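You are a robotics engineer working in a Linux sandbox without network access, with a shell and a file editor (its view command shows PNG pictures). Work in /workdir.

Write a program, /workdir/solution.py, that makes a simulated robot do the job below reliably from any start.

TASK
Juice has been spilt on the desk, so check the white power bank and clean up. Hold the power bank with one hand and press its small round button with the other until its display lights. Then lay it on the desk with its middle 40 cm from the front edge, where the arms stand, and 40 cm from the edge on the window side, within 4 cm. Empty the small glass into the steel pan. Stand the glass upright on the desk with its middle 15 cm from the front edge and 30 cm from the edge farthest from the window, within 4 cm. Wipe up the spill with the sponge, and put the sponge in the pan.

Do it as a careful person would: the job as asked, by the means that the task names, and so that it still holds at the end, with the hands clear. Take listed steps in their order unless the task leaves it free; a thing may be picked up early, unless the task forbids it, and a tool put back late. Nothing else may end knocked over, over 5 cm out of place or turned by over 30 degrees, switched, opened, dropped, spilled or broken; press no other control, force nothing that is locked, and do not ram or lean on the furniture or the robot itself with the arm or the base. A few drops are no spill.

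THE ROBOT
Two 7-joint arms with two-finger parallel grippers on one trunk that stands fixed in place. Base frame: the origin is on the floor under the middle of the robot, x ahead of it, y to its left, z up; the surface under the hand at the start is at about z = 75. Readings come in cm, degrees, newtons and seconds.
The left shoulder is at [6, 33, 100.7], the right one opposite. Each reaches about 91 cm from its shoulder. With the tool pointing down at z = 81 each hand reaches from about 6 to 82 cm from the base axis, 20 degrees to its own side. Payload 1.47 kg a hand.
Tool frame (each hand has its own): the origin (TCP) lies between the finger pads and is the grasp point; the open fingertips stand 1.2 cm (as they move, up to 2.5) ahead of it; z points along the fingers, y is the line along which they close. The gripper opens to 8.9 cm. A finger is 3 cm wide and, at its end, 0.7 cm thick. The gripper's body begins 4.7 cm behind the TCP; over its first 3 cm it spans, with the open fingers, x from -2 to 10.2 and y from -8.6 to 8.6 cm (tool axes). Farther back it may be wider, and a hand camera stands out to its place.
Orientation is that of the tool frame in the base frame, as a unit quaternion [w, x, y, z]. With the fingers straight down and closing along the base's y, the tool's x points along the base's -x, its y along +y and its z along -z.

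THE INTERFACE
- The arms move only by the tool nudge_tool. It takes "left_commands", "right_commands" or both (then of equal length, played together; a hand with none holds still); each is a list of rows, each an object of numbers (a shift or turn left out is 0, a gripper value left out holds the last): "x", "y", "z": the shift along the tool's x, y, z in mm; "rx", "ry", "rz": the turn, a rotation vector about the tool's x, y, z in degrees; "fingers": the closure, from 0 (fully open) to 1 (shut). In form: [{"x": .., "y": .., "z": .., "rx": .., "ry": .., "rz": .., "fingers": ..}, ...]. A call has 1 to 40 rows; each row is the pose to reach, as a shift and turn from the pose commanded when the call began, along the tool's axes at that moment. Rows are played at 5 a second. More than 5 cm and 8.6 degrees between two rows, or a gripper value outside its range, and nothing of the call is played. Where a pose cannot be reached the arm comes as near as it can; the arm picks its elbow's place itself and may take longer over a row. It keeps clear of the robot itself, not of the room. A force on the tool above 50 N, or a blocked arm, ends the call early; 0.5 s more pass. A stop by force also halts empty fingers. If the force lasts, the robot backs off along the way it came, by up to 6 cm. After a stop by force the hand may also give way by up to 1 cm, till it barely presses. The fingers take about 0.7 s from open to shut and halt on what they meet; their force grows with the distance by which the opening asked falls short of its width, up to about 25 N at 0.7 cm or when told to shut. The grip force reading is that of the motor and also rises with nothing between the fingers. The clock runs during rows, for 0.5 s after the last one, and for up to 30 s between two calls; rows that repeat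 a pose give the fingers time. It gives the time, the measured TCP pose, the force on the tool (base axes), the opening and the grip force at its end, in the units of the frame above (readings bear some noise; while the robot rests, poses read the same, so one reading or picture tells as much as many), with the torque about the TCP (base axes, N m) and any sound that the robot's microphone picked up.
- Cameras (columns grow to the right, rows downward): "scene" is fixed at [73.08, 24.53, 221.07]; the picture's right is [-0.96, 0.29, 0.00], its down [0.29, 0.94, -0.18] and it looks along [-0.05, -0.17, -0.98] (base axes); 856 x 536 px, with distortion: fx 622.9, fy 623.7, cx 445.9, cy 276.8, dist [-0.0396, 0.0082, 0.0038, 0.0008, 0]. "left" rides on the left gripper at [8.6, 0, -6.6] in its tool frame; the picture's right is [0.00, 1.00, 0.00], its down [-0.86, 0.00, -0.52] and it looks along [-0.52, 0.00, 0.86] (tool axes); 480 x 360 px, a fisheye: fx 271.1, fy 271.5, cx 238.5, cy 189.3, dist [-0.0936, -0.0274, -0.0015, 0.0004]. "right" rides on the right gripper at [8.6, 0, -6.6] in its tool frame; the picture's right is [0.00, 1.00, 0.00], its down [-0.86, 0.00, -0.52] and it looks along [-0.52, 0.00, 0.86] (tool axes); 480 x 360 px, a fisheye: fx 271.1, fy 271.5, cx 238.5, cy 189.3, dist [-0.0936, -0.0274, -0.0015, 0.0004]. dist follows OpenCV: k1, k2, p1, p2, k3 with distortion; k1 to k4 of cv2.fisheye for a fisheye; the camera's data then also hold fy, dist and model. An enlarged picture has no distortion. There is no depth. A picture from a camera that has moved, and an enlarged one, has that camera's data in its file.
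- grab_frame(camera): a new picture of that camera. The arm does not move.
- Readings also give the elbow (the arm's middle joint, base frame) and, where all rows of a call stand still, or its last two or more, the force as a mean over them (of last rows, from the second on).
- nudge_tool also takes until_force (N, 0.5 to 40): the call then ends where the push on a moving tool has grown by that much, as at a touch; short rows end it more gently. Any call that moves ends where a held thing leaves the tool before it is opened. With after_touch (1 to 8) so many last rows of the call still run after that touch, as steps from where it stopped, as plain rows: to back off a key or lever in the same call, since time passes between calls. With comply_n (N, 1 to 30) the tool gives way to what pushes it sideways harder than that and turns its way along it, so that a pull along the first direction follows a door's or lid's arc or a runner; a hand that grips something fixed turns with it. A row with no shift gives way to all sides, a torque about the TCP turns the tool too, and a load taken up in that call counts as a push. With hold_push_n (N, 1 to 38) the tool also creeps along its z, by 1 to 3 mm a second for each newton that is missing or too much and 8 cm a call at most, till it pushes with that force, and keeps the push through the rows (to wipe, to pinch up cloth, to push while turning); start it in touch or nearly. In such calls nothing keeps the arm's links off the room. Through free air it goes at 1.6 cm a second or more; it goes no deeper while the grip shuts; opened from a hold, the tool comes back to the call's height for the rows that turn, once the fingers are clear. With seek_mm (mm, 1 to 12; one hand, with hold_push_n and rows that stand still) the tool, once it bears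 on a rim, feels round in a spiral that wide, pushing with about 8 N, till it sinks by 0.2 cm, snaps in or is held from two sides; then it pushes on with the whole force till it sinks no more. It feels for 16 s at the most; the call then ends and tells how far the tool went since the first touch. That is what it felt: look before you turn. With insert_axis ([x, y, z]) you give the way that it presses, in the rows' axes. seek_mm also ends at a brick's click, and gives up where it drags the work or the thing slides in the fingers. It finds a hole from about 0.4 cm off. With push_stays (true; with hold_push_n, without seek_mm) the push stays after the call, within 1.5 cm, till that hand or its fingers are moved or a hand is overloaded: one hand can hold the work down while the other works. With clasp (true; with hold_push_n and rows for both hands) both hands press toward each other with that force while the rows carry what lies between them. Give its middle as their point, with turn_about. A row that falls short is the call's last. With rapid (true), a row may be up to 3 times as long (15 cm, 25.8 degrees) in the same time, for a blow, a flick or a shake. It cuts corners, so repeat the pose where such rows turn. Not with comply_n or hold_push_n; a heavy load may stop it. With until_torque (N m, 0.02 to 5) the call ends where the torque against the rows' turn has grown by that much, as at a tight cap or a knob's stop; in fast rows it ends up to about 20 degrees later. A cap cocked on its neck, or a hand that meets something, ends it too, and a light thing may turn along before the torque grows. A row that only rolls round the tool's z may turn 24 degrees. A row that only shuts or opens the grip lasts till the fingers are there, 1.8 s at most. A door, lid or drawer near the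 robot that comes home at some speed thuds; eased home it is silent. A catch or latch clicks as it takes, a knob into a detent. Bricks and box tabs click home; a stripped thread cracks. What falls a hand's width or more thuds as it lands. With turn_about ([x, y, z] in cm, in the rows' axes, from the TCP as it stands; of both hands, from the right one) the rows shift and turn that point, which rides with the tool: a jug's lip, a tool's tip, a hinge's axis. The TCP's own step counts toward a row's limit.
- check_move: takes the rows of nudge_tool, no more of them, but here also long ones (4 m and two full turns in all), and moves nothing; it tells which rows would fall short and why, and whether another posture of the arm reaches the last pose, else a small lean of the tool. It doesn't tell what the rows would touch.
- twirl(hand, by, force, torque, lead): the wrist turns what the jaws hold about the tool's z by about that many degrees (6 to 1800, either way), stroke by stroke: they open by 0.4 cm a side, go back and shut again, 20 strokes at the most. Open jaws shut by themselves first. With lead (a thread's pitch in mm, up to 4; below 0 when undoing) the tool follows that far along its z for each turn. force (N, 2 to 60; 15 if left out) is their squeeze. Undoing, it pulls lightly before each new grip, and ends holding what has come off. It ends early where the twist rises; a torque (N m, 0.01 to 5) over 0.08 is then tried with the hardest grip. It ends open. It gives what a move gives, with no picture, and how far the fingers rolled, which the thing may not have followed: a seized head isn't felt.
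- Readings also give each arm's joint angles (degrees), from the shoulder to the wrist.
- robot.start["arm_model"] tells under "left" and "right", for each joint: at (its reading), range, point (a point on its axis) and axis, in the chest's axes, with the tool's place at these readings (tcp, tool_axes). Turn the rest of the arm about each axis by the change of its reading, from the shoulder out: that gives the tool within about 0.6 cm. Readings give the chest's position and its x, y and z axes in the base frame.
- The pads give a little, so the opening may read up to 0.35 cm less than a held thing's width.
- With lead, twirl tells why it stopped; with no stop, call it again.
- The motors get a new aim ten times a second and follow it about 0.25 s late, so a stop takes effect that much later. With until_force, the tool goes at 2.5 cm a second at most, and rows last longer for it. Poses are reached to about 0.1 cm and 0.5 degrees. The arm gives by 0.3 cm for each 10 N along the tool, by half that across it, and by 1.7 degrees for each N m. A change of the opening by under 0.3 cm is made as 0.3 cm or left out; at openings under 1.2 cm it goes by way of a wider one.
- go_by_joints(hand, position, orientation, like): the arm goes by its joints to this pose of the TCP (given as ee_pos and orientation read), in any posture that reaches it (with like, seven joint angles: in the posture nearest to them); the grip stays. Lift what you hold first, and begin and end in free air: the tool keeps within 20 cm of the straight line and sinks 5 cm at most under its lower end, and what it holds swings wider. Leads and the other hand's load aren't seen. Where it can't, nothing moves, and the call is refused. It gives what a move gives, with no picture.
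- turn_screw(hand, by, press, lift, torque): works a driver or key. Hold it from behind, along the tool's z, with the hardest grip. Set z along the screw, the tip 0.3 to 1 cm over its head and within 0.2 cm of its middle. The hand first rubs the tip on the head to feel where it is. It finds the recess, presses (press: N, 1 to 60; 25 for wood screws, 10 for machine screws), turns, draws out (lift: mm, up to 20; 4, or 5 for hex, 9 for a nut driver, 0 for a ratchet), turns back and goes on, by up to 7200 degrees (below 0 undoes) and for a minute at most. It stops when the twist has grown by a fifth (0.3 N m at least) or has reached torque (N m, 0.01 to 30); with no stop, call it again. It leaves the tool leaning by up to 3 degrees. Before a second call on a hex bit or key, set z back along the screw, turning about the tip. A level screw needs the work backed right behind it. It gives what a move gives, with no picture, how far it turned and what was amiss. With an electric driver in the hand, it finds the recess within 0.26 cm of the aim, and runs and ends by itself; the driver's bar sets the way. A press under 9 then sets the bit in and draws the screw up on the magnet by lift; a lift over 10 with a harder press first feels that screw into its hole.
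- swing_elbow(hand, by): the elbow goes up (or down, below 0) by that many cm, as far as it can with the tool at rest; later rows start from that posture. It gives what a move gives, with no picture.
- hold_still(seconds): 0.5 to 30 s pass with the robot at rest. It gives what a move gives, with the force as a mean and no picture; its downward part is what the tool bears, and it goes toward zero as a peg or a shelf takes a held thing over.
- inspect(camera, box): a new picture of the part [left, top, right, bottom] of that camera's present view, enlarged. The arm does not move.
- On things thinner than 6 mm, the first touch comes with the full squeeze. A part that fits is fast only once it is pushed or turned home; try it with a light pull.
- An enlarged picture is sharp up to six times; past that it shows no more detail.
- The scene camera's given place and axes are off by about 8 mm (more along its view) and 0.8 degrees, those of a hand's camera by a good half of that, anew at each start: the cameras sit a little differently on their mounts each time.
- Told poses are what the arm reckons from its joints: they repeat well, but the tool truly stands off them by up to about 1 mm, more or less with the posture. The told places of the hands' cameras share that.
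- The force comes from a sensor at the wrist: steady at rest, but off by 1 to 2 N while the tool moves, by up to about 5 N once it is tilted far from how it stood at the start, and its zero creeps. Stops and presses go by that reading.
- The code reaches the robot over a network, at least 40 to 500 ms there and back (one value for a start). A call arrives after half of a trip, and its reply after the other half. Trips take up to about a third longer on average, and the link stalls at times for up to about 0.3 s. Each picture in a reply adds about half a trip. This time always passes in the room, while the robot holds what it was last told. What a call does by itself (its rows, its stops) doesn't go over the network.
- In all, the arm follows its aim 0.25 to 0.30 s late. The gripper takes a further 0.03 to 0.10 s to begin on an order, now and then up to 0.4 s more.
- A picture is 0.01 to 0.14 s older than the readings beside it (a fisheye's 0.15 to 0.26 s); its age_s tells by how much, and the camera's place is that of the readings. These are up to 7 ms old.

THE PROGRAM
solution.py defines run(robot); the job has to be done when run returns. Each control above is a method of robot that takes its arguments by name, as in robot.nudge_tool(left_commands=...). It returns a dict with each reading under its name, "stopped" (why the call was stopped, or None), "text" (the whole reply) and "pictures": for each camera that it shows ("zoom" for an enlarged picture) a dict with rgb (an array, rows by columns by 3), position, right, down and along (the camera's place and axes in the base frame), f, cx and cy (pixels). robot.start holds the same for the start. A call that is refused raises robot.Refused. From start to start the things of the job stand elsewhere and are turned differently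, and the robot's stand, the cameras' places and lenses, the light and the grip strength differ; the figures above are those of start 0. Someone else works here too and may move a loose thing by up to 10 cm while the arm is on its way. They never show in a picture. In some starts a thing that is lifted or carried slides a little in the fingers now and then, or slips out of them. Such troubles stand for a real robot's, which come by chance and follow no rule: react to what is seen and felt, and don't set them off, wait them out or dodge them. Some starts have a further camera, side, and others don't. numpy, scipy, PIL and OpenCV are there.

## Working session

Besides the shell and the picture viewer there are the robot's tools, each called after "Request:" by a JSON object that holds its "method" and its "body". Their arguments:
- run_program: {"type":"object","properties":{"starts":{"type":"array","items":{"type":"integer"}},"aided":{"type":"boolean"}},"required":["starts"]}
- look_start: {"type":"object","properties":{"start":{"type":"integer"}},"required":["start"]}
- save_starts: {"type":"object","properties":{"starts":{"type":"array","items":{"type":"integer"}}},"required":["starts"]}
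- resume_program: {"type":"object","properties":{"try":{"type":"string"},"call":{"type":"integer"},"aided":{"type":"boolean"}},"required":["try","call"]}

Start 0 reads:
time_s: 0.0
left_ee_pos: [37.47, 11.34, 115.69]
left_orientation: [0.0, 0.0, 1.0, 0.0]
left_ft_force: [0.0, 0.0, 0.0]
left_ft_torque: [0.0, 0.0, 0.0]
left_finger_gap: 8.88
left_grasp_force: 0.0
left_joint angles: [53.9, -16.8, -15.4, 102.1, -4.4, 94.1, -141.2]
left_elbow: [5.01, 36.7, 130.19]
right_ee_pos: [34.28, -18.92, 118.84]
right_orientation: [0.0, 0.001, 1.0, 0.0]
right_ft_force: [0.0, 0.0, 0.0]
right_ft_torque: [0.0, 0.0, 0.0]
right_finger_gap: 8.88
right_grasp_force: 0.2
right_joint angles: [69.9, -31.2, -26.9, 104.4, -13.9, 103.5, -136.9]
right_elbow: [4.41, -44.3, 128.2]
chest position: [0.01, 0.0, 100.7]
chest axes: [[1.0, -0.0002, 0.0], [0.0002, 1.0, 0.0], [0.0, 0.0, 1.0]]
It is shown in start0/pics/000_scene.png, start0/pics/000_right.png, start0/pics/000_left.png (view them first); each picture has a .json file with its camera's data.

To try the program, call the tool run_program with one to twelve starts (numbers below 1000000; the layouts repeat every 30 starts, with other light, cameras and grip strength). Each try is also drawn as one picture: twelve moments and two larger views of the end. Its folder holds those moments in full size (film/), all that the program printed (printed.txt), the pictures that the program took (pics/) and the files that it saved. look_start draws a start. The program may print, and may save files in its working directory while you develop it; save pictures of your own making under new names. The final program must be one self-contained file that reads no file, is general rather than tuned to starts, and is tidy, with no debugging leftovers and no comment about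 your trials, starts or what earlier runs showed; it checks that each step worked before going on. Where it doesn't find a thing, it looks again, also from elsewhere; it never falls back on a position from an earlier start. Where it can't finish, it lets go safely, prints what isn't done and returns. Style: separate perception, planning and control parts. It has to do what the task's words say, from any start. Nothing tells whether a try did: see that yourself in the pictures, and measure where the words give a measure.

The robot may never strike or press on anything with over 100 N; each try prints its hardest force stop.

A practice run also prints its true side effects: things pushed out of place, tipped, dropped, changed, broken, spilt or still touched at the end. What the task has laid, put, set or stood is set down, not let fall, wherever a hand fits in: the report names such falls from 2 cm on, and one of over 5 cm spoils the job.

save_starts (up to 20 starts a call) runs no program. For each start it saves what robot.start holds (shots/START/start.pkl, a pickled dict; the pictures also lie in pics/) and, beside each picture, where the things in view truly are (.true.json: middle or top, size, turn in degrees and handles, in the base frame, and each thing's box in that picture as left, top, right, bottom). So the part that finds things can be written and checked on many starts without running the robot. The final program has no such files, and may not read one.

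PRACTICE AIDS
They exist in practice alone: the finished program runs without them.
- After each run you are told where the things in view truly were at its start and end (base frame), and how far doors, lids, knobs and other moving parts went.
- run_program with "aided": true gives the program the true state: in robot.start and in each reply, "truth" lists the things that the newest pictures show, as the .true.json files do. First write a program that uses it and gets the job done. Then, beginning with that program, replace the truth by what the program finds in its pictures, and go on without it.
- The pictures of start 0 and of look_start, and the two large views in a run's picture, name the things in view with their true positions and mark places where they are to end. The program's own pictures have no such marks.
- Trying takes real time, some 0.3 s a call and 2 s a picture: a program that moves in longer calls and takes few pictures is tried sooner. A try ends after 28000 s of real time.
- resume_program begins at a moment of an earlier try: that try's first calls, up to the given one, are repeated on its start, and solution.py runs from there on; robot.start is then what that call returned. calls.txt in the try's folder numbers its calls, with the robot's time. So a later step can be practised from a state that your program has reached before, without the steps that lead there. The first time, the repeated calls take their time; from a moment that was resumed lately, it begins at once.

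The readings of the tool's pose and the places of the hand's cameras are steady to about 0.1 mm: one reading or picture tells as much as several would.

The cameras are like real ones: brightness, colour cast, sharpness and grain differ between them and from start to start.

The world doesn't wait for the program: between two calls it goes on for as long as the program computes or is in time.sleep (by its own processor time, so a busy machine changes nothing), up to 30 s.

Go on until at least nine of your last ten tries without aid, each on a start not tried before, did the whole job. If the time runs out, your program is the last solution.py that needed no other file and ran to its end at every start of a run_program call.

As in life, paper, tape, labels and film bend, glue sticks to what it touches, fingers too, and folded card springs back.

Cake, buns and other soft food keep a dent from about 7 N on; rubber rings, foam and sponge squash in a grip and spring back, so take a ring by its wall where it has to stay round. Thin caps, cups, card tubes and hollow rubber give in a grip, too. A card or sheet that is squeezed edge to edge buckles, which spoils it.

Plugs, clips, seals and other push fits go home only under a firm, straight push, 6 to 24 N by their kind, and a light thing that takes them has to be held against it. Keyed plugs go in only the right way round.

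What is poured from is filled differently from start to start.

```bash
cd /workdir; ls -laR . | head -50; cat start0/pics/*.json; nproc; free -g; python3 -c "import cv2, scipy, numpy, sys; print(cv2.__version__, scipy.__version__, numpy.__version__, sys.version)"; pip list 2>/dev/null
```

```text
.:
total 16
drwxr-xr-x  4 agent agent 4096 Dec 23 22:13 .
drwxr-xr-x 22 root  root  4096 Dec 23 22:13 ..
drwxr-xr-x  2 agent agent 4096 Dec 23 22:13 pics
drwxr-xr-x  3 agent agent 4096 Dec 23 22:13 start0

./pics:
total 8
drwxr-xr-x 2 agent agent 4096 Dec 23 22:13 .
drwxr-xr-x 4 agent agent 4096 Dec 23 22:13 ..

./start0:
total 12
drwxr-xr-x 3 agent agent 4096 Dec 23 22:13 .
drwxr-xr-x 4 agent agent 4096 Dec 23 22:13 ..
drwxr-xr-x 2 agent agent 4096 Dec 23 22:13 pics

./start0/pics:
total 1044
drwxr-xr-x 2 agent agent   4096 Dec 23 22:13 .
drwxr-xr-x 3 agent agent   4096 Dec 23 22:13 ..
-rw-r--r-- 1 agent agent    272 Jan  1  1970 000_left.json
-rw-r--r-- 1 agent agent 263535 Jan  1  1970 000_left.png
-rw-r--r-- 1 agent agent    272 Jan  1  1970 000_right.json
-rw-r--r-- 1 agent agent 216076 Jan  1  1970 000_right.png
-rw-r--r-- 1 agent agent    272 Jan  1  1970 000_scene.json
-rw-r--r-- 1 agent agent 561500 Jan  1  1970 000_scene.png
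{"position": [28.76, 11.39, 122.35], "right": [-0.0006, 1.0, -0.0002], "down": [0.8566, 0.0006, 0.5159], "along": [0.5159, 0.0001, -0.8566], "f": 271.1, "cx": 238.5, "cy": 189.3, "fy": 271.5, "dist": [-0.0936, -0.0274, -0.0015, 0.0004], "model": "fisheye", "age_s": 0.223}{"position": [25.71, -18.94, 125.41], "right": [0.0005, 1.0, 0.0007], "down": [0.8564, -0.0008, 0.5163], "along": [0.5163, 0.0003, -0.8564], "f": 271.1, "cx": 238.5, "cy": 189.3, "fy": 271.5, "dist": [-0.0936, -0.0274, -0.0015, 0.0004], "model": "fisheye", "age_s": 0.249}{"position": [73.08, 24.53, 221.07], "right": [-0.9562, 0.2926, 0.0], "down": [0.288, 0.9412, -0.1767], "along": [-0.0517, -0.169, -0.9843], "f": 622.9, "cx": 445.9, "cy": 276.8, "fy": 623.7, "dist": [-0.0396, 0.0082, 0.0038, 0.0008, 0], "model": "radial", "age_s": 0.072}2
               total        used        free      shared  buff/cache   available
Mem:               3           0           3           0           0           3
Swap:              0           0           0
4.12.0 1.16.1 2.3.5 3.13.15 (main, Aug  5 2026, 12:25:43) [GCC 15.3.0]
```

View /workdir/start0/pics/000_scene.png

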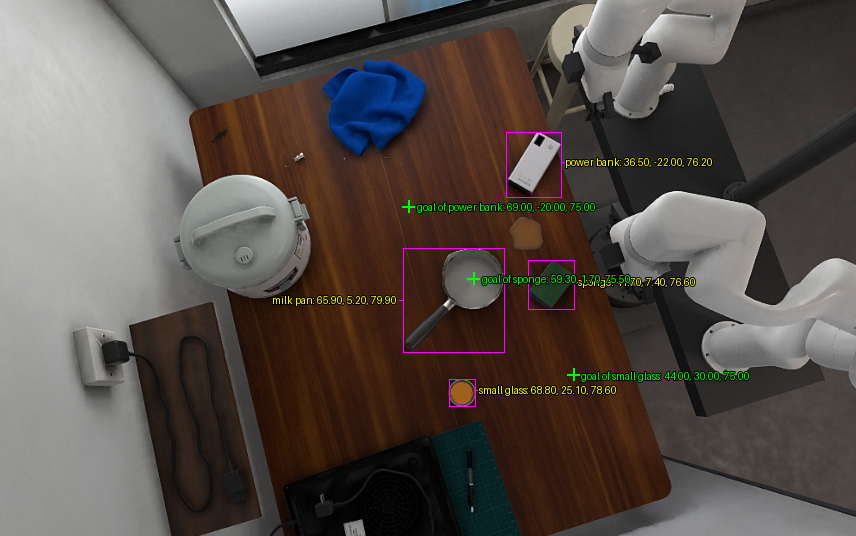

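View /workdir/start0/pics/000_left.png

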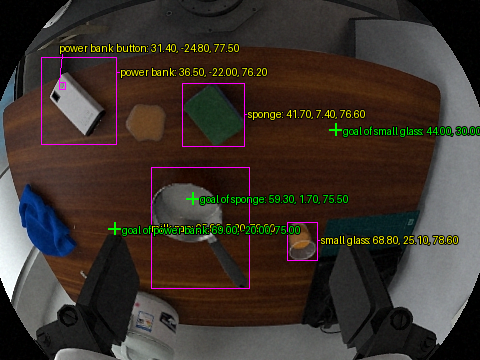

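View /workdir/start0/pics/000_right.png

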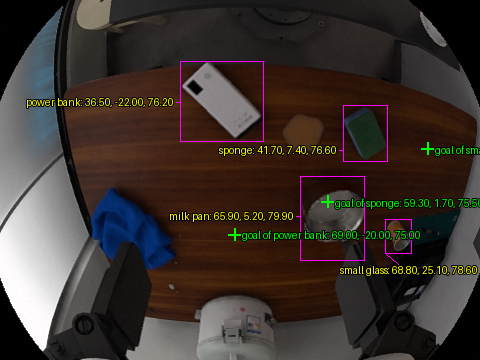

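Request:
{"method": "save_starts", "body": {"starts": [0,1,2,3,4,5,6,7,8,9,10,11,12,13,14,15,16,17,18,19]}}

```text
shots/0: start.pkl, pics/000_scene.true.json, pics/000_right.true.json, pics/000_left.true.json
shots/1: start.pkl, pics/000_scene.true.json, pics/000_right.true.json, pics/000_left.true.json
shots/2: start.pkl, pics/000_scene.true.json, pics/000_right.true.json, pics/000_left.true.json, pics/000_side.true.json
shots/3: start.pkl, pics/000_scene.true.json, pics/000_right.true.json, pics/000_left.true.json, pics/000_side.true.json
shots/4: start.pkl, pics/000_scene.true.json, pics/000_right.true.json, pics/000_left.true.json, pics/000_side.true.json
shots/5: start.pkl, pics/000_scene.true.json, pics/000_right.true.json, pics/000_left.true.json, pics/000_side.true.json
shots/6: start.pkl, pics/000_scene.true.json, pics/000_right.true.json, pics/000_left.true.json, pics/000_side.true.json
shots/7: start.pkl, pics/000_scene.true.json, pics/000_right.true.json, pics/000_left.true.json, pics/000_side.true.json
shots/8: start.pkl, pics/000_scene.true.json, pics/000_right.true.json, pics/000_left.true.json, pics/000_side.true.json
shots/9: start.pkl, pics/000_scene.true.json, pics/000_right.true.json, pics/000_left.true.json, pics/000_side.true.json
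shots/10: start.pkl, pics/000_scene.true.json, pics/000_right.true.json, pics/000_left.true.json, pics/000_side.true.json
shots/11: start.pkl, pics/000_scene.true.json, pics/000_right.true.json, pics/000_left.true.json, pics/000_side.true.json
shots/12: start.pkl, pics/000_scene.true.json, pics/000_right.true.json, pics/000_left.true.json, pics/000_side.true.json
shots/13: start.pkl, pics/000_scene.true.json, pics/000_right.true.json, pics/000_left.true.json, pics/000_side.true.json
shots/14: start.pkl, pics/000_scene.true.json, pics/000_right.true.json, pics/000_left.true.json, pics/000_side.true.json
shots/15: start.pkl, pics/000_scene.true.json, pics/000_right.true.json, pics/000_left.true.json, pics/000_side.true.json
shots/16: start.pkl, pics/000_scene.true.json, pics/000_right.true.json, pics/000_left.true.json, pics/000_side.true.json
shots/17: start.pkl, pics/000_scene.true.json, pics/000_right.true.json, pics/000_left.true.json, pics/000_side.true.json
shots/18: start.pkl, pics/000_scene.true.json, pics/000_right.true.json, pics/000_left.true.json, pics/000_side.true.json
shots/19: start.pkl, pics/000_scene.true.json, pics/000_right.true.json, pics/000_left.true.json, pics/000_side.true.json
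```

```bash
cd /workdir; ls shots/2 shots/2/pics; cat shots/0/pics/*.true.json; echo; python3 -c "
import pickle, numpy as np
d=pickle.load(open('shots/2/start.pkl','rb'))
for k,v in d.items():
    if k=='pictures':
        for c,p in v.items():
            print(c,{a:(b if a!='rgb' else b.shape) for a,b in p.items()})
    else: print(k,':',v)
"
```

```text
shots/2:
pics
start.pkl

shots/2/pics:
000_left.json
000_left.png
000_left.true.json
000_right.json
000_right.png
000_right.true.json
000_scene.json
000_scene.png
000_scene.true.json
000_side.json
000_side.png
000_side.true.json
{"time_s": 0.0, "things": [{"name": "power bank", "centre": [36.5, -22.0, 76.2], "size": [15.3, 6.6, 2.4], "yaw": 42.0, "tilt": 0, "foot_top_z": [75.0, 77.4], "box": [41, 57, 116, 144]}, {"name": "power bank button", "centre": [31.4, -24.8, 77.5], "moves": "slides", "axis": [0.0, 0.0, -1.0], "now": -0.0, "shut_open": [0.0, 0.1], "box": [59, 82, 65, 89]}, {"name": "repair desk", "top": [72.2, 0.0, 75.0], "size": [116.0, 82.0], "yaw": -90.0}, {"name": "small glass", "centre": [68.8, 25.1, 78.6], "size": [5.8, 5.7, 7.2], "yaw": -127.0, "tilt": 0, "foot_top_z": [75.0, 82.2], "box": [287, 222, 317, 260]}, {"name": "milk pan", "centre": [65.9, 5.2, 79.9], "size": [28.8, 14.5, 9.8], "yaw": 31.0, "tilt": 0, "foot_top_z": [75.0, 84.8], "handles": [[73.1, 9.9, 82.6]], "box": [151, 167, 249, 288]}, {"name": "sponge", "centre": [41.7, 7.4, 76.6], "corners": [[47.1, 7.6, 75.3], [43.6, 12.4, 75.3], [36.3, 7.2, 75.3], [39.8, 2.4, 75.3]], "top_z": 78.2, "box": [182, 83, 244, 146]}, {"name": "spare pan", "top": [59.3, 1.7, 75.5], "size": [9.3, 9.3], "yaw": 31.0}]}{"time_s": 0.0, "things": [{"name": "power bank", "centre": [36.5, -22.0, 76.2], "size": [15.3, 6.6, 2.4], "yaw": 42.0, "tilt": 0, "foot_top_z": [75.0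, 77.4], "box": [180, 61, 263, 141]}, {"name": "power bank button", "centre": [31.4, -24.8, 77.5], "moves": "slides", "axis": [0.0, 0.0, -1.0], "now": -0.0, "shut_open": [0.0, 0.1]}, {"name": "repair desk", "top": [72.2, 0.0, 75.0], "size": [116.0, 82.0], "yaw": -90.0}, {"name": "small glass", "centre": [68.8, 25.1, 78.6], "size": [5.8, 5.7, 7.2], "yaw": -127.0, "tilt": 0, "foot_top_z": [75.0, 82.2], "box": [385, 219, 411, 253]}, {"name": "milk pan", "centre": [65.9, 5.2, 79.9], "size": [28.8, 14.5, 9.8], "yaw": 31.0, "tilt": 0, "foot_top_z": [75.0, 84.8], "handles": [[73.1, 9.9, 82.6]], "box": [300, 176, 364, 260]}, {"name": "sponge", "centre": [41.7, 7.4, 76.6], "corners": [[47.1, 7.6, 75.3], [43.6, 12.4, 75.3], [36.3, 7.2, 75.3], [39.8, 2.4, 75.3]], "top_z": 78.2, "box": [343, 105, 387, 161]}, {"name": "spare pan", "top": [59.3, 1.7, 75.5], "size": [9.3, 9.3], "yaw": 31.0}]}{"time_s": 0.0, "things": [{"name": "power bank", "centre": [36.5, -22.0, 76.2], "size": [15.3, 6.6, 2.4], "yaw": 42.0, "tilt": 0, "foot_top_z": [75.0, 77.4], "box": [506, 132, 561, 197]}, {"name": "power bank button", "centre": [31.4, -24.8, 77.5], "moves": "slides", "axis": [0.0, 0.0, -1.0], "now": -0.0, "shut_open": [0.0, 0.1]}, {"name": "repair desk", "top": [72.2, 0.0, 75.0], "size": [116.0, 82.0], "yaw": -90.0}, {"name": "small glass", "centre": [68.8, 25.1, 78.6], "size": [5.8, 5.7, 7.2], "yaw": -127.0, "tilt": 0, "foot_top_z": [75.0, 82.2], "box": [449, 379, 475, 406]}, {"name": "milk pan", "centre": [65.9, 5.2, 79.9], "size": [28.8, 14.5, 9.8], "yaw": 31.0, "tilt": 0, "foot_top_z": [75.0, 84.8], "handles": [[73.1, 9.9, 82.6]], "box": [403, 248, 504, 352]}, {"name": "sponge", "centre": [41.7, 7.4, 76.6], "corners": [[47.1, 7.6, 75.3], [43.6, 12.4, 75.3], [36.3, 7.2, 75.3], [39.8, 2.4, 75.3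]], "top_z": 78.2, "box": [528, 260, 574, 309]}, {"name": "spare pan", "top": [59.3, 1.7, 75.5], "size": [9.3, 9.3], "yaw": 31.0}]}
stopped : None
text : time_s: 0.0
left_ee_pos: [36.34, 14.56, 111.18]
left_orientation: [0.0, 0.0, 1.0, 0.001]
left_ft_force: [0.0, 0.0, 0.0]
left_ft_torque: [0.0, 0.0, 0.0]
left_finger_gap: 8.88
left_grasp_force: 0.1
left_joint angles: [48.1, -23.8, -12.8, 115.6, -5.2, 87.7, -143.4]
left_elbow: [2.09, 39.1, 129.61]
right_ee_pos: [35.97, -15.32, 109.35]
right_orientation: [-0.001, -0.001, 1.0, 0.001]
right_ft_force: [0.0, 0.0, 0.0]
right_ft_torque: [0.0, 0.0, 0.0]
right_finger_gap: 8.88
right_grasp_force: 0.0
right_joint angles: [62.3, -28.0, -23.9, 120.0, -10.8, 86.0, -138.4]
right_elbow: [3.41, -42.39, 128.82]
chest position: [0.02, -0.01, 100.71]
chest axes: [[1.0, -0.0002, 0.0], [0.0002, 1.0, 0.0], [0.0, 0.0, 1.0]]
time_s : 0.0
left_ee_pos : [36.34, 14.56, 111.18]
left_orientation : [0.0, 0.0, 1.0, 0.001]
left_ft_force : [0.0, 0.0, 0.0]
left_ft_torque : [0.0, 0.0, 0.0]
left_finger_gap : 8.88
left_grasp_force : 0.1
left_joint angles : [48.1, -23.8, -12.8, 115.6, -5.2, 87.7, -143.4]
left_elbow : [2.09, 39.1, 129.61]
right_ee_pos : [35.97, -15.32, 109.35]
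right_orientation : [-0.001, -0.001, 1.0, 0.001]
right_ft_force : [0.0, 0.0, 0.0]
right_ft_torque : [0.0, 0.0, 0.0]
right_finger_gap : 8.88
right_grasp_force : 0.0
right_joint angles : [62.3, -28.0, -23.9, 120.0, -10.8, 86.0, -138.4]
right_elbow : [3.41, -42.39, 128.82]
chest position : [0.02, -0.01, 100.71]
chest axes : [[1.0, -0.0002, 0.0], [0.0002, 1.0, 0.0], [0.0, 0.0, 1.0]]
scene {'position': array([ 95.52, -71.73, 196.2 ]), 'right': array([0.7361, 0.6768, 0.    ]), 'down': array([ 0.6181, -0.6722, -0.4076]), 'along': array([-0.2759,  0.3001, -0.9131]), 'f': 412.8, 'cx': 445.9, 'cy': 276.8, 'fy': 413.4, 'dist': array([-0.0396,  0.0082,  0.0038,  0.0008,  0.    ]), 'model': 'radial', 'age_s': 0.086, 'rgb': (536, 856, 3)}
right {'position': array([ 27.3 , -15.31, 115.92]), 'right': array([-6.0e-04,  1.0e+00,  2.6e-03]), 'down': array([ 8.571e-01, -8.000e-04,  5.152e-01]), 'along': array([ 0.5152,  0.0026, -0.8571]), 'f': 271.1, 'cx': 238.5, 'cy': 189.3, 'fy': 271.5, 'dist': array([-0.0936, -0.0274, -0.0015,  0.0004]), 'model': 'fisheye', 'age_s': 0.183, 'rgb': (360, 480, 3)}
left {'position': array([ 27.54,  14.45, 117.74]), 'right': array([0.002 , 1.    , 0.0012]), 'down': array([ 0.8563, -0.0023,  0.5164]), 'along': array([ 0.5164,  0.    , -0.8563]), 'f': 271.1, 'cx': 238.5, 'cy': 189.3, 'fy': 271.5, 'dist': array([-0.0936, -0.0274, -0.0015,  0.0004]), 'model': 'fisheye', 'age_s': 0.21, 'rgb': (360, 480, 3)}
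side {'position': array([ 83.59, -14.94, 220.88]), 'right': array([0.3701, 0.929 , 0.    ]), 'down': array([ 0.9151, -0.3646, -0.172 ]), 'along': array([-0.1598,  0.0637, -0.9851]), 'f': 253.1, 'cx': 252.0, 'cy': 168.0, 'age_s': 0.073, 'rgb': (336, 504, 3)}
arm_model : {'left': {'at': [48.11, -23.77, -12.8, 115.61, -5.16, 87.69, -143.42], 'range': [[-175.0, 175.0], [-116.0, 118.0], [-175.0, 175.0], [-3.0, 181.0], [-175.0, 175.0], [-95.0, 178.0], [-175.0, 175.0]], 'point': [[6.0, 33.0, 0.0], [6.0, 33.0, 0.0], [-1.88, 41.79, 26.82], [2.11, 39.08, 28.88], [30.26, 19.05, 35.18], [30.26, 19.05, 35.18], [36.36, 14.54, 25.47]], 'axis': [[0.0, 0.0, -1.0], [0.7445, 0.6677, 0.0], [0.2691, -0.3, -0.9152], [0.5905, 0.802, -0.0893], [-0.8024, 0.5954, 0.0412], [0.5959, 0.8031, 0.0006], [0.0003, -0.001, 1.0]], 'slides': [False, False, False, False, False, False, False], 'tcp': [36.35, 14.55, 10.49], 'tool_axes': [[-1.0, 0.0, 0.0003], [0.0, 1.0, 0.001], [-0.0003, 0.001, -1.0]]}, 'right': {'at': [62.27, -28.0, -23.86, 120.04, -10.8, 85.96, -138.45], 'range': [[-175.0, 175.0], [-116.0, 118.0], [-175.0, 175.0], [-3.0, 181.0], [-175.0, 175.0], [-95.0, 178.0], [-175.0, 175.0]], 'point': [[6.0, -33.0, 0.0], [6.0, -33.0, 0.0], [-0.4, -45.18, 25.87], [3.45, -42.41, 28.12], [30.33, -20.42, 33.31], [30.33, -20.42, 33.31], [35.99, -15.34, 23.61]], 'axis': [[0.0, 0.0, 1.0], [-0.8851, 0.4653, 0.0], [-0.2185, -0.4156, 0.8829], [-0.6433, 0.7417, 0.1899], [0.7446, 0.6638, -0.0702], [-0.6653, 0.7466, 0.003], [-0.0019, 0.0023, -1.0]], 'slides': [False, False, False, False, False, False, False], 'tcp': [35.96, -15.31, 8.63], 'tool_axes': [[-1.0, -0.0027, 0.0018], [-0.0027, 1.0, 0.0023], [-0.0019, 0.0023, -1.0]]}}
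```

```bash
cd /workdir; cat > /tmp/sum.py <<'E'
import pickle, json, glob, numpy as np, cv2
ims=[]
for s in range(20):
    d=pickle.load(open(f'shots/{s}/start.pkl','rb'))
    th={}
    for f in glob.glob(f'shots/{s}/pics/*.true.json'):
        for t in json.load(open(f))['things']: th[t['name']]=t
    print('---',s, d['left_ee_pos'], d['right_ee_pos'], 'scene',d['pictures']['scene']['position'], d['pictures']['scene']['f'], d['pictures']['scene']['rgb'].shape, 'side', d['pictures'].get('side',{}).get('position'))
    for n,t in th.items():
        print('   ',n,{k:v for k,v in t.items() if k in('centre','top','size','yaw','handles','corners','top_z')})
    ims.append(cv2.resize(d['pictures']['scene']['rgb'][:,:,::-1],(642,402)))
for k in range(0,20,6):
    g=ims[k:k+6]
    while len(g)<6:g.append(np.zeros_like(ims[0]))
    cv2.imwrite(f'/tmp/m{k//6}.png',np.vstack([np.hstack(g[i:i+2]) for i in(0,2,4)]))
E
python3 /tmp/sum.py
```

```text
--- 0 [37.47, 11.34, 115.69] [34.28, -18.92, 118.84] scene [ 73.08  24.53 221.07] 622.9 (536, 856, 3) side None
    power bank {'centre': [36.5, -22.0, 76.2], 'size': [15.3, 6.6, 2.4], 'yaw': 42.0}
    power bank button {'centre': [31.4, -24.8, 77.5]}
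    repair desk {'top': [72.2, 0.0, 75.0], 'size': [116.0, 82.0], 'yaw': -90.0}
    small glass {'centre': [68.8, 25.1, 78.6], 'size': [5.8, 5.7, 7.2], 'yaw': -127.0}
    milk pan {'centre': [65.9, 5.2, 79.9], 'size': [28.8, 14.5, 9.8], 'yaw': 31.0, 'handles': [[73.1, 9.9, 82.6]]}
    sponge {'centre': [41.7, 7.4, 76.6], 'corners': [[47.1, 7.6, 75.3], [43.6, 12.4, 75.3], [36.3, 7.2, 75.3], [39.8, 2.4, 75.3]], 'top_z': 78.2}
    spare pan {'top': [59.3, 1.7, 75.5], 'size': [9.3, 9.3], 'yaw': 31.0}
--- 1 [35.88, 15.66, 116.44] [36.06, -15.24, 115.15] scene [ 76.93 -10.2  221.97] 422.1 (536, 856, 3) side None
    power bank {'centre': [42.3, -41.0, 76.2], 'size': [15.3, 6.6, 2.4], 'yaw': -160.0}
    repair desk {'top': [72.2, 0.0, 75.0], 'size': [116.0, 82.0], 'yaw': -90.0}
    small glass {'centre': [33.9, 27.0, 78.6], 'size': [5.8, 5.7, 7.2], 'yaw': 1.0}
    milk pan {'centre': [81.9, 13.1, 79.9], 'size': [28.8, 14.5, 9.8], 'yaw': -5.0, 'handles': [[90.4, 12.7, 82.6]]}
    sponge {'centre': [33.9, 10.8, 76.6], 'corners': [[39.3, 10.4, 75.3], [36.3, 15.6, 75.3], [28.5, 11.2, 75.3], [31.5, 6.0, 75.3]], 'top_z': 78.2}
    spare pan {'top': [74.5, 14.1, 75.5], 'size': [9.3, 9.3], 'yaw': -5.0}
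--- 2 [36.34, 14.56, 111.18] [35.97, -15.32, 109.35] scene [ 95.52 -71.73 196.2 ] 412.8 (536, 856, 3) side [ 83.59 -14.94 220.88]
    power bank {'centre': [45.3, -38.0, 76.2], 'size': [15.3, 6.6, 2.4], 'yaw': 45.0}
    repair desk {'top': [77.2, 0.0, 75.0], 'size': [116.0, 82.0], 'yaw': -90.0}
    small glass {'centre': [39.7, 47.4, 78.6], 'size': [5.8, 5.7, 7.2], 'yaw': -23.0}
    milk pan {'centre': [63.2, 9.1, 79.9], 'size': [28.8, 14.5, 9.8], 'yaw': 90.0, 'handles': [[62.9, 17.6, 82.6]]}
    sponge {'centre': [42.2, 17.5, 76.6], 'corners': [[47.5, 16.6, 75.3], [45.1, 22.0, 75.3], [36.9, 18.4, 75.3], [39.3, 12.9, 75.3]], 'top_z': 78.2}
    spare pan {'top': [62.8, 1.6, 75.5], 'size': [9.3, 9.3], 'yaw': 90.0}
--- 3 [37.7, 10.49, 112.63] [33.73, -20.05, 118.63] scene [ 78.66 -33.64 216.15] 415.8 (536, 856, 3) side [ 88.31  46.19 211.15]
    power bank {'centre': [46.1, -39.6, 76.2], 'size': [15.3, 6.6, 2.4], 'yaw': 178.0}
    repair desk {'top': [82.2, 0.0, 75.0], 'size': [116.0, 82.0], 'yaw': -90.0}
    small glass {'centre': [44.9, 31.0, 78.6], 'size': [5.8, 5.7, 7.2], 'yaw': -178.0}
    milk pan {'centre': [95.6, 11.7, 79.9], 'size': [28.8, 14.5, 9.8], 'yaw': 42.0, 'handles': [[101.7, 17.7, 82.6]]}
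    sponge {'centre': [65.1, -4.6, 76.6], 'corners': [[68.8, -8.5, 75.3], [67.2, 0.3, 75.3], [61.4, -0.7, 75.3], [63.0, -9.5, 75.3]], 'top_z': 78.2}
    spare pan {'top': [89.8, 7.0, 75.5], 'size': [9.3, 9.3], 'yaw': 42.0}
--- 4 [36.31, 14.57, 110.55] [38.14, -9.05, 117.22] scene [ 53.33 -73.81 198.12] 709.5 (536, 856, 3) side [ 91.41 -19.5  219.03]
    power bank {'centre': [59.8, -16.6, 76.2], 'size': [15.3, 6.6, 2.4], 'yaw': 8.0}
    power bank button {'centre': [54.1, -16.0, 77.5]}
    repair desk {'top': [77.2, 0.0, 75.0], 'size': [116.0, 82.0], 'yaw': -90.0}
    small glass {'centre': [56.5, 17.4, 78.6], 'size': [5.8, 5.7, 7.2], 'yaw': 154.0}
    milk pan {'centre': [96.9, 16.7, 79.9], 'size': [28.8, 14.5, 9.8], 'yaw': 22.0, 'handles': [[104.6, 20.3, 82.6]]}
    sponge {'centre': [39.8, 27.6, 76.6], 'corners': [[43.3, 31.7, 75.3], [37.4, 32.4, 75.3], [36.3, 23.5, 75.3], [42.3, 22.8, 76.8]], 'top_z': 78.2}
    spare pan {'top': [89.8, 14.2, 75.5], 'size': [9.3, 9.3], 'yaw': 22.0}
--- 5 [36.53, 14.21, 118.45] [33.78, -19.75, 118.45] scene [ 33.54 -78.15 189.25] 615.8 (536, 856, 3) side [ 65.46 -32.89 217.33]
    power bank {'centre': [50.8, -42.5, 76.2], 'size': [15.3, 6.6, 2.4], 'yaw': -144.0}
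    power bank button {'centre': [56.2, -40.4, 77.5]}
    repair desk {'top': [77.2, -5.0, 75.0], 'size': [116.0, 82.0], 'yaw': -90.0}
    small glass {'centre': [54.5, 13.9, 78.6], 'size': [5.8, 5.7, 7.2], 'yaw': 32.0}
    milk pan {'centre': [91.3, 6.2, 79.9], 'size': [28.8, 14.5, 9.8], 'yaw': 14.0, 'handles': [[99.5, 8.6, 82.6]]}
    sponge {'centre': [47.5, 2.7, 76.6], 'corners': [[52.4, 0.5, 75.3], [47.6, 8.1, 75.3], [42.6, 4.9, 75.3], [47.4, -2.7, 75.3]], 'top_z': 78.2}
    spare pan {'top': [84.0, 4.7, 75.5], 'size': [9.3, 9.3], 'yaw': 14.0}
--- 6 [34.64, 18.25, 116.57] [37.06, -12.4, 119.47] scene [ 35.59 -71.7  193.36] 719.6 (536, 856, 3) side [ 84.27 -41.16 215.09]
    power bank {'centre': [60.5, -25.3, 76.2], 'size': [15.3, 6.6, 2.4], 'yaw': 24.0}
    power bank button {'centre': [54.8, -26.3, 77.5]}
    repair desk {'top': [82.2, -5.0, 75.0], 'size': [116.0, 82.0], 'yaw': -90.0}
    small glass {'centre': [69.7, 43.9, 78.6], 'size': [5.8, 5.7, 7.2], 'yaw': -25.0}
    milk pan {'centre': [86.9, 4.3, 79.9], 'size': [28.8, 14.5, 9.8], 'yaw': 27.0, 'handles': [[94.4, 8.5, 82.6]]}
    sponge {'centre': [51.9, 11.2, 76.6], 'corners': [[55.9, 14.8, 75.3], [50.1, 16.3, 75.3], [47.9, 7.6, 75.3], [53.7, 6.1, 75.3]], 'top_z': 78.2}
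    spare pan {'top': [80.1, 1.2, 75.5], 'size': [9.3, 9.3], 'yaw': 27.0}
--- 7 [36.97, 13.03, 111.96] [36.0, -15.35, 116.42] scene [104.51 -64.53 194.1 ] 436.7 (536, 856, 3) side [100.07  26.5  215.91]
    power bank {'centre': [48.5, -40.3, 76.2], 'size': [15.3, 6.6, 2.4], 'yaw': -12.0}
    repair desk {'top': [77.2, 5.0, 75.0], 'size': [116.0, 82.0], 'yaw': -90.0}
    small glass {'centre': [39.6, 34.2, 78.6], 'size': [5.8, 5.7, 7.2], 'yaw': 50.0}
    milk pan {'centre': [88.4, 14.7, 79.9], 'size': [28.8, 14.5, 9.8], 'yaw': 18.0, 'handles': [[96.4, 17.7, 82.6]]}
    sponge {'centre': [63.5, 2.6, 76.6], 'corners': [[68.7, 3.9, 75.3], [64.3, 7.9, 75.3], [58.3, 1.3, 75.3], [62.7, -2.7, 75.3]], 'top_z': 78.2}
    spare pan {'top': [81.2, 12.8, 75.5], 'size': [9.3, 9.3], 'yaw': 18.0}
--- 8 [33.51, 20.28, 111.45] [38.17, -8.54, 116.65] scene [ 33.41 -10.6  216.87] 463.5 (536, 856, 3) side [100.99  20.34 216.97]
    power bank {'centre': [47.0, -35.7, 76.2], 'size': [15.3, 6.6, 2.4], 'yaw': 16.0}
    repair desk {'top': [77.2, 5.0, 75.0], 'size': [116.0, 82.0], 'yaw': -90.0}
    small glass {'centre': [50.7, 53.1, 78.6], 'size': [5.8, 5.7, 7.2], 'yaw': -112.0}
    milk pan {'centre': [69.1, 19.6, 79.9], 'size': [28.8, 14.5, 9.8], 'yaw': -52.0, 'handles': [[74.6, 13.2, 82.6]]}
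    sponge {'centre': [42.5, 21.3, 76.6], 'corners': [[47.1, 24.1, 75.3], [38.2, 24.5, 75.3], [37.9, 18.5, 75.3], [46.8, 18.1, 75.3]], 'top_z': 78.2}
    spare pan {'top': [64.7, 25.7, 75.5], 'size': [9.3, 9.3], 'yaw': -52.0}
--- 9 [35.0, 17.58, 119.46] [37.01, -12.74, 111.58] scene [101.19 -70.38 191.97] 398.9 (536, 856, 3) side [ 66.03   5.38 218.07]
    power bank {'centre': [56.8, -28.6, 76.2], 'size': [15.3, 6.6, 2.4], 'yaw': 87.0}
    repair desk {'top': [77.2, 0.0, 75.0], 'size': [116.0, 82.0], 'yaw': -90.0}
    small glass {'centre': [62.0, 30.4, 78.6], 'size': [5.8, 5.7, 7.2], 'yaw': 97.0}
    milk pan {'centre': [72.4, 14.2, 79.9], 'size': [28.8, 14.5, 9.8], 'yaw': -168.0, 'handles': [[64.1, 12.1, 82.6]]}
    sponge {'centre': [66.3, -3.6, 76.6], 'corners': [[71.7, -3.8, 75.3], [68.6, 1.3, 75.3], [60.9, -3.4, 75.3], [64.0, -8.5, 75.3]], 'top_z': 78.2}
    spare pan {'top': [79.8, 15.4, 75.5], 'size': [9.3, 9.3], 'yaw': -168.0}
--- 10 [36.92, 12.9, 114.49] [35.18, -17.13, 110.75] scene [114.61 -68.67 189.66] 415.9 (536, 856, 3) side [ 83.55 -15.59 219.12]
    power bank {'centre': [48.0, -39.2, 76.2], 'size': [15.3, 6.6, 2.4], 'yaw': -127.0}
    repair desk {'top': [77.2, 0.0, 75.0], 'size': [116.0, 82.0], 'yaw': -90.0}
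    small glass {'centre': [52.5, 14.0, 78.6], 'size': [5.8, 5.7, 7.2], 'yaw': 1.0}
    milk pan {'centre': [77.4, 11.0, 79.9], 'size': [28.8, 14.5, 9.8], 'yaw': -92.0, 'handles': [[77.5, 2.5, 82.6]]}
    sponge {'centre': [47.0, 5.2, 76.6], 'corners': [[52.1, 3.4, 75.3], [50.6, 9.2, 75.3], [41.9, 6.9, 75.3], [43.4, 1.2, 75.3]], 'top_z': 78.2}
    spare pan {'top': [78.0, 18.5, 75.5], 'size': [9.3, 9.3], 'yaw': -92.0}
--- 11 [37.55, 11.21, 118.29] [34.53, -18.43, 118.7] scene [ 79.6  -18.97 221.07] 438.8 (536, 856, 3) side [  7.49 -64.2  187.98]
    power bank {'centre': [42.7, -31.7, 76.2], 'size': [15.3, 6.6, 2.4], 'yaw': 68.0}
    repair desk {'top': [77.2, 0.0, 75.0], 'size': [116.0, 82.0], 'yaw': -90.0}
    small glass {'centre': [43.7, 21.1, 78.6], 'size': [5.8, 5.7, 7.2], 'yaw': -69.0}
    milk pan {'centre': [64.7, 6.6, 79.9], 'size': [28.8, 14.5, 9.8], 'yaw': 91.0, 'handles': [[64.3, 15.1, 82.6]]}
    sponge {'centre': [45.5, 6.8, 76.6], 'corners': [[49.2, 2.9, 75.3], [47.7, 11.7, 75.3], [41.8, 10.7, 75.3], [43.3, 1.9, 75.3]], 'top_z': 78.2}
    spare pan {'top': [64.5, -0.9, 75.5], 'size': [9.3, 9.3], 'yaw': 91.0}
--- 12 [36.66, 13.77, 114.38] [34.74, -18.05, 115.58] scene [ 18.17 -83.89 183.  ] 719.6 (536, 856, 3) side [ 80.23 -45.31 214.2 ]
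    power bank {'centre': [55.9, -31.9, 76.2], 'size': [15.3, 6.6, 2.4], 'yaw': -105.0}
    power bank button {'centre': [58.7, -26.8, 77.5]}
    repair desk {'top': [72.2, -15.0, 75.0], 'size': [116.0, 82.0], 'yaw': -90.0}
    small glass {'centre': [60.3, 35.1, 78.6], 'size': [5.8, 5.7, 7.2], 'yaw': -48.0}
    milk pan {'centre': [87.7, -10.3, 79.9], 'size': [28.8, 14.5, 9.8], 'yaw': -5.0, 'handles': [[96.3, -10.6, 82.6]]}
    sponge {'centre': [56.0, 11.1, 76.6], 'corners': [[60.8, 13.6, 75.3], [51.9, 14.6, 75.3], [51.2, 8.6, 75.3], [60.1, 7.6, 75.3]], 'top_z': 78.2}
    spare pan {'top': [80.3, -9.3, 75.5], 'size': [9.3, 9.3], 'yaw': -5.0}
--- 13 [35.18, 17.18, 118.6] [36.14, -15.11, 116.12] scene [104.88  20.68 213.46] 670.2 (536, 856, 3) side [ 64.3  -48.02 213.4 ]
    power bank {'centre': [58.7, -20.6, 76.2], 'size': [15.3, 6.6, 2.4], 'yaw': -176.0}
    power bank button {'centre': [64.5, -21.6, 77.5]}
    repair desk {'top': [72.2, 0.0, 75.0], 'size': [116.0, 82.0], 'yaw': -90.0}
    small glass {'centre': [51.0, 41.5, 78.6], 'size': [5.8, 5.7, 7.2], 'yaw': 118.0}
    milk pan {'centre': [65.4, 7.8, 79.9], 'size': [28.8, 14.5, 9.8], 'yaw': -51.0, 'handles': [[71.0, 1.4, 82.6]]}
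    sponge {'centre': [35.0, 18.3, 76.6], 'corners': [[38.2, 14.0, 75.3], [37.8, 22.9, 75.3], [31.8, 22.6, 75.3], [32.2, 13.7, 75.3]], 'top_z': 78.2}
    spare pan {'top': [60.9, 13.8, 75.5], 'size': [9.3, 9.3], 'yaw': -51.0}
--- 14 [36.75, 13.63, 117.28] [34.54, -18.31, 116.96] scene [ 12.72 -67.5  190.97] 596.6 (536, 856, 3) side [ 84.63 -27.73 217.68]
    power bank {'centre': [41.6, -46.7, 76.2], 'size': [15.3, 6.6, 2.4], 'yaw': -168.0}
    power bank button {'centre': [47.5, -46.9, 77.5]}
    repair desk {'top': [72.2, 0.0, 75.0], 'size': [116.0, 82.0], 'yaw': -90.0}
    small glass {'centre': [68.9, 18.6, 78.6], 'size': [5.8, 5.7, 7.2], 'yaw': -75.0}
    milk pan {'centre': [84.2, 2.8, 79.9], 'size': [28.8, 14.5, 9.8], 'yaw': 2.0, 'handles': [[92.7, 3.4, 82.6]]}
    sponge {'centre': [35.2, 17.6, 76.6], 'corners': [[40.2, 15.6, 75.3], [35.1, 23.0, 75.3], [30.2, 19.6, 75.3], [35.3, 12.2, 75.3]], 'top_z': 78.2}
    spare pan {'top': [76.7, 2.9, 75.5], 'size': [9.3, 9.3], 'yaw': 2.0}
--- 15 [36.15, 14.85, 114.75] [36.6, -14.01, 118.16] scene [ 93.52 -14.16 218.94] 455.5 (536, 856, 3) side [ 33.41 -26.14 218.94]
    power bank {'centre': [34.3, -38.3, 76.2], 'size': [15.3, 6.6, 2.4], 'yaw': 65.0}
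    power bank button {'centre': [30.7, -42.8, 77.5]}
    repair desk {'top': [72.2, 0.0, 75.0], 'size': [116.0, 82.0], 'yaw': -90.0}
    small glass {'centre': [51.8, 40.5, 78.6], 'size': [5.8, 5.7, 7.2], 'yaw': 147.0}
    milk pan {'centre': [81.9, 12.7, 79.9], 'size': [28.8, 14.5, 9.8], 'yaw': 105.0, 'handles': [[79.4, 20.9, 82.6]]}
    sponge {'centre': [33.3, 18.4, 76.6], 'corners': [[38.2, 16.1, 75.3], [33.6, 23.8, 75.3], [28.4, 20.7, 77.9], [33.0, 13.0, 75.3]], 'top_z': 78.2}
    spare pan {'top': [83.5, 5.4, 75.5], 'size': [9.3, 9.3], 'yaw': 105.0}
--- 16 [33.86, 19.86, 111.28] [38.23, -8.16, 113.07] scene [105.09 -67.24 190.06] 443.8 (536, 856, 3) side [ 27.35   6.89 210.86]
    power bank {'centre': [71.6, -4.0, 76.2], 'size': [15.3, 6.6, 2.4], 'yaw': -5.0}
    repair desk {'top': [77.2, 5.0, 75.0], 'size': [116.0, 82.0], 'yaw': -90.0}
    small glass {'centre': [51.7, 46.6, 78.6], 'size': [5.8, 5.7, 7.2], 'yaw': 16.0}
    milk pan {'centre': [86.7, 19.0, 79.9], 'size': [28.8, 14.5, 9.8], 'yaw': 39.0, 'handles': [[93.1, 24.6, 82.6]]}
    sponge {'centre': [52.1, 17.2, 76.6], 'corners': [[57.4, 17.9, 75.3], [53.5, 22.4, 75.3], [46.8, 16.5, 75.3], [50.7, 12.0, 75.3]], 'top_z': 78.2}
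    spare pan {'top': [80.7, 14.5, 75.5], 'size': [9.3, 9.3], 'yaw': 39.0}
--- 17 [37.79, 10.15, 112.54] [35.2, -17.14, 110.94] scene [100.96 -75.02 193.52] 435.9 (536, 856, 3) side [ 96.92 -16.7  217.1 ]
    power bank {'centre': [40.4, -29.9, 76.2], 'size': [15.3, 6.6, 2.4], 'yaw': -34.0}
    repair desk {'top': [72.2, -5.0, 75.0], 'size': [116.0, 82.0], 'yaw': -90.0}
    small glass {'centre': [35.4, 38.0, 78.6], 'size': [5.8, 5.7, 7.2], 'yaw': -9.0}
    milk pan {'centre': [86.1, 8.9, 79.9], 'size': [28.8, 14.5, 9.8], 'yaw': 93.0, 'handles': [[85.4, 17.4, 82.6]]}
    sponge {'centre': [59.0, -8.0, 76.6], 'corners': [[63.4, -11.2, 75.3], [60.3, -2.8, 75.3], [54.6, -4.9, 76.8], [57.7, -13.3, 75.3]], 'top_z': 78.2}
    spare pan {'top': [86.1, 1.4, 75.5], 'size': [9.3, 9.3], 'yaw': 93.0}
--- 18 [36.9, 12.99, 116.0] [38.21, -26.03, 111.32] scene [ 86.7    0.49 218.1 ] 629.3 (536, 856, 3) side [ 30.36 -20.69 218.08]
    power bank {'centre': [39.2, -28.7, 76.2], 'size': [15.3, 6.6, 2.4], 'yaw': -5.0}
    power bank button {'centre': [33.7, -26.8, 77.5]}
    repair desk {'top': [67.2, -10.0, 75.0], 'size': [116.0, 82.0], 'yaw': -90.0}
    small glass {'centre': [48.5, 18.7, 78.6], 'size': [5.8, 5.7, 7.2], 'yaw': 91.0}
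    milk pan {'centre': [86.6, 0.8, 79.9], 'size': [28.8, 14.5, 9.8], 'yaw': -29.0, 'handles': [[94.2, -3.0, 82.6]]}
    sponge {'centre': [56.2, -8.9, 76.6], 'corners': [[61.1, -6.7, 75.3], [56.0, -3.5, 75.3], [51.3, -11.1, 75.3], [56.4, -14.3, 75.3]], 'top_z': 78.2}
    spare pan {'top': [80.2, 4.8, 75.5], 'size': [9.3, 9.3], 'yaw': -29.0}
--- 19 [35.72, 15.91, 113.87] [36.56, -14.11, 115.09] scene [ 99.63 -29.57 210.14] 519.8 (536, 856, 3) side [ 83.15  40.56 211.05]
    power bank {'centre': [48.9, -37.5, 76.2], 'size': [15.3, 6.6, 2.4], 'yaw': -67.0}
    repair desk {'top': [72.2, 0.0, 75.0], 'size': [116.0, 82.0], 'yaw': -90.0}
    small glass {'centre': [44.1, 44.1, 78.6], 'size': [5.8, 5.7, 7.2], 'yaw': 42.0}
    milk pan {'centre': [76.6, 10.8, 79.9], 'size': [28.8, 14.5, 9.8], 'yaw': -72.0, 'handles': [[79.6, 2.8, 82.6]]}
    sponge {'centre': [56.1, 3.9, 76.6], 'corners': [[61.4, 4.7, 75.3], [57.4, 9.1, 75.3], [50.8, 3.1, 75.3], [54.8, -1.3, 75.3]], 'top_z': 78.2}
    spare pan {'top': [74.6, 18.0, 75.5], 'size': [9.3, 9.3], 'yaw': -72.0}
```

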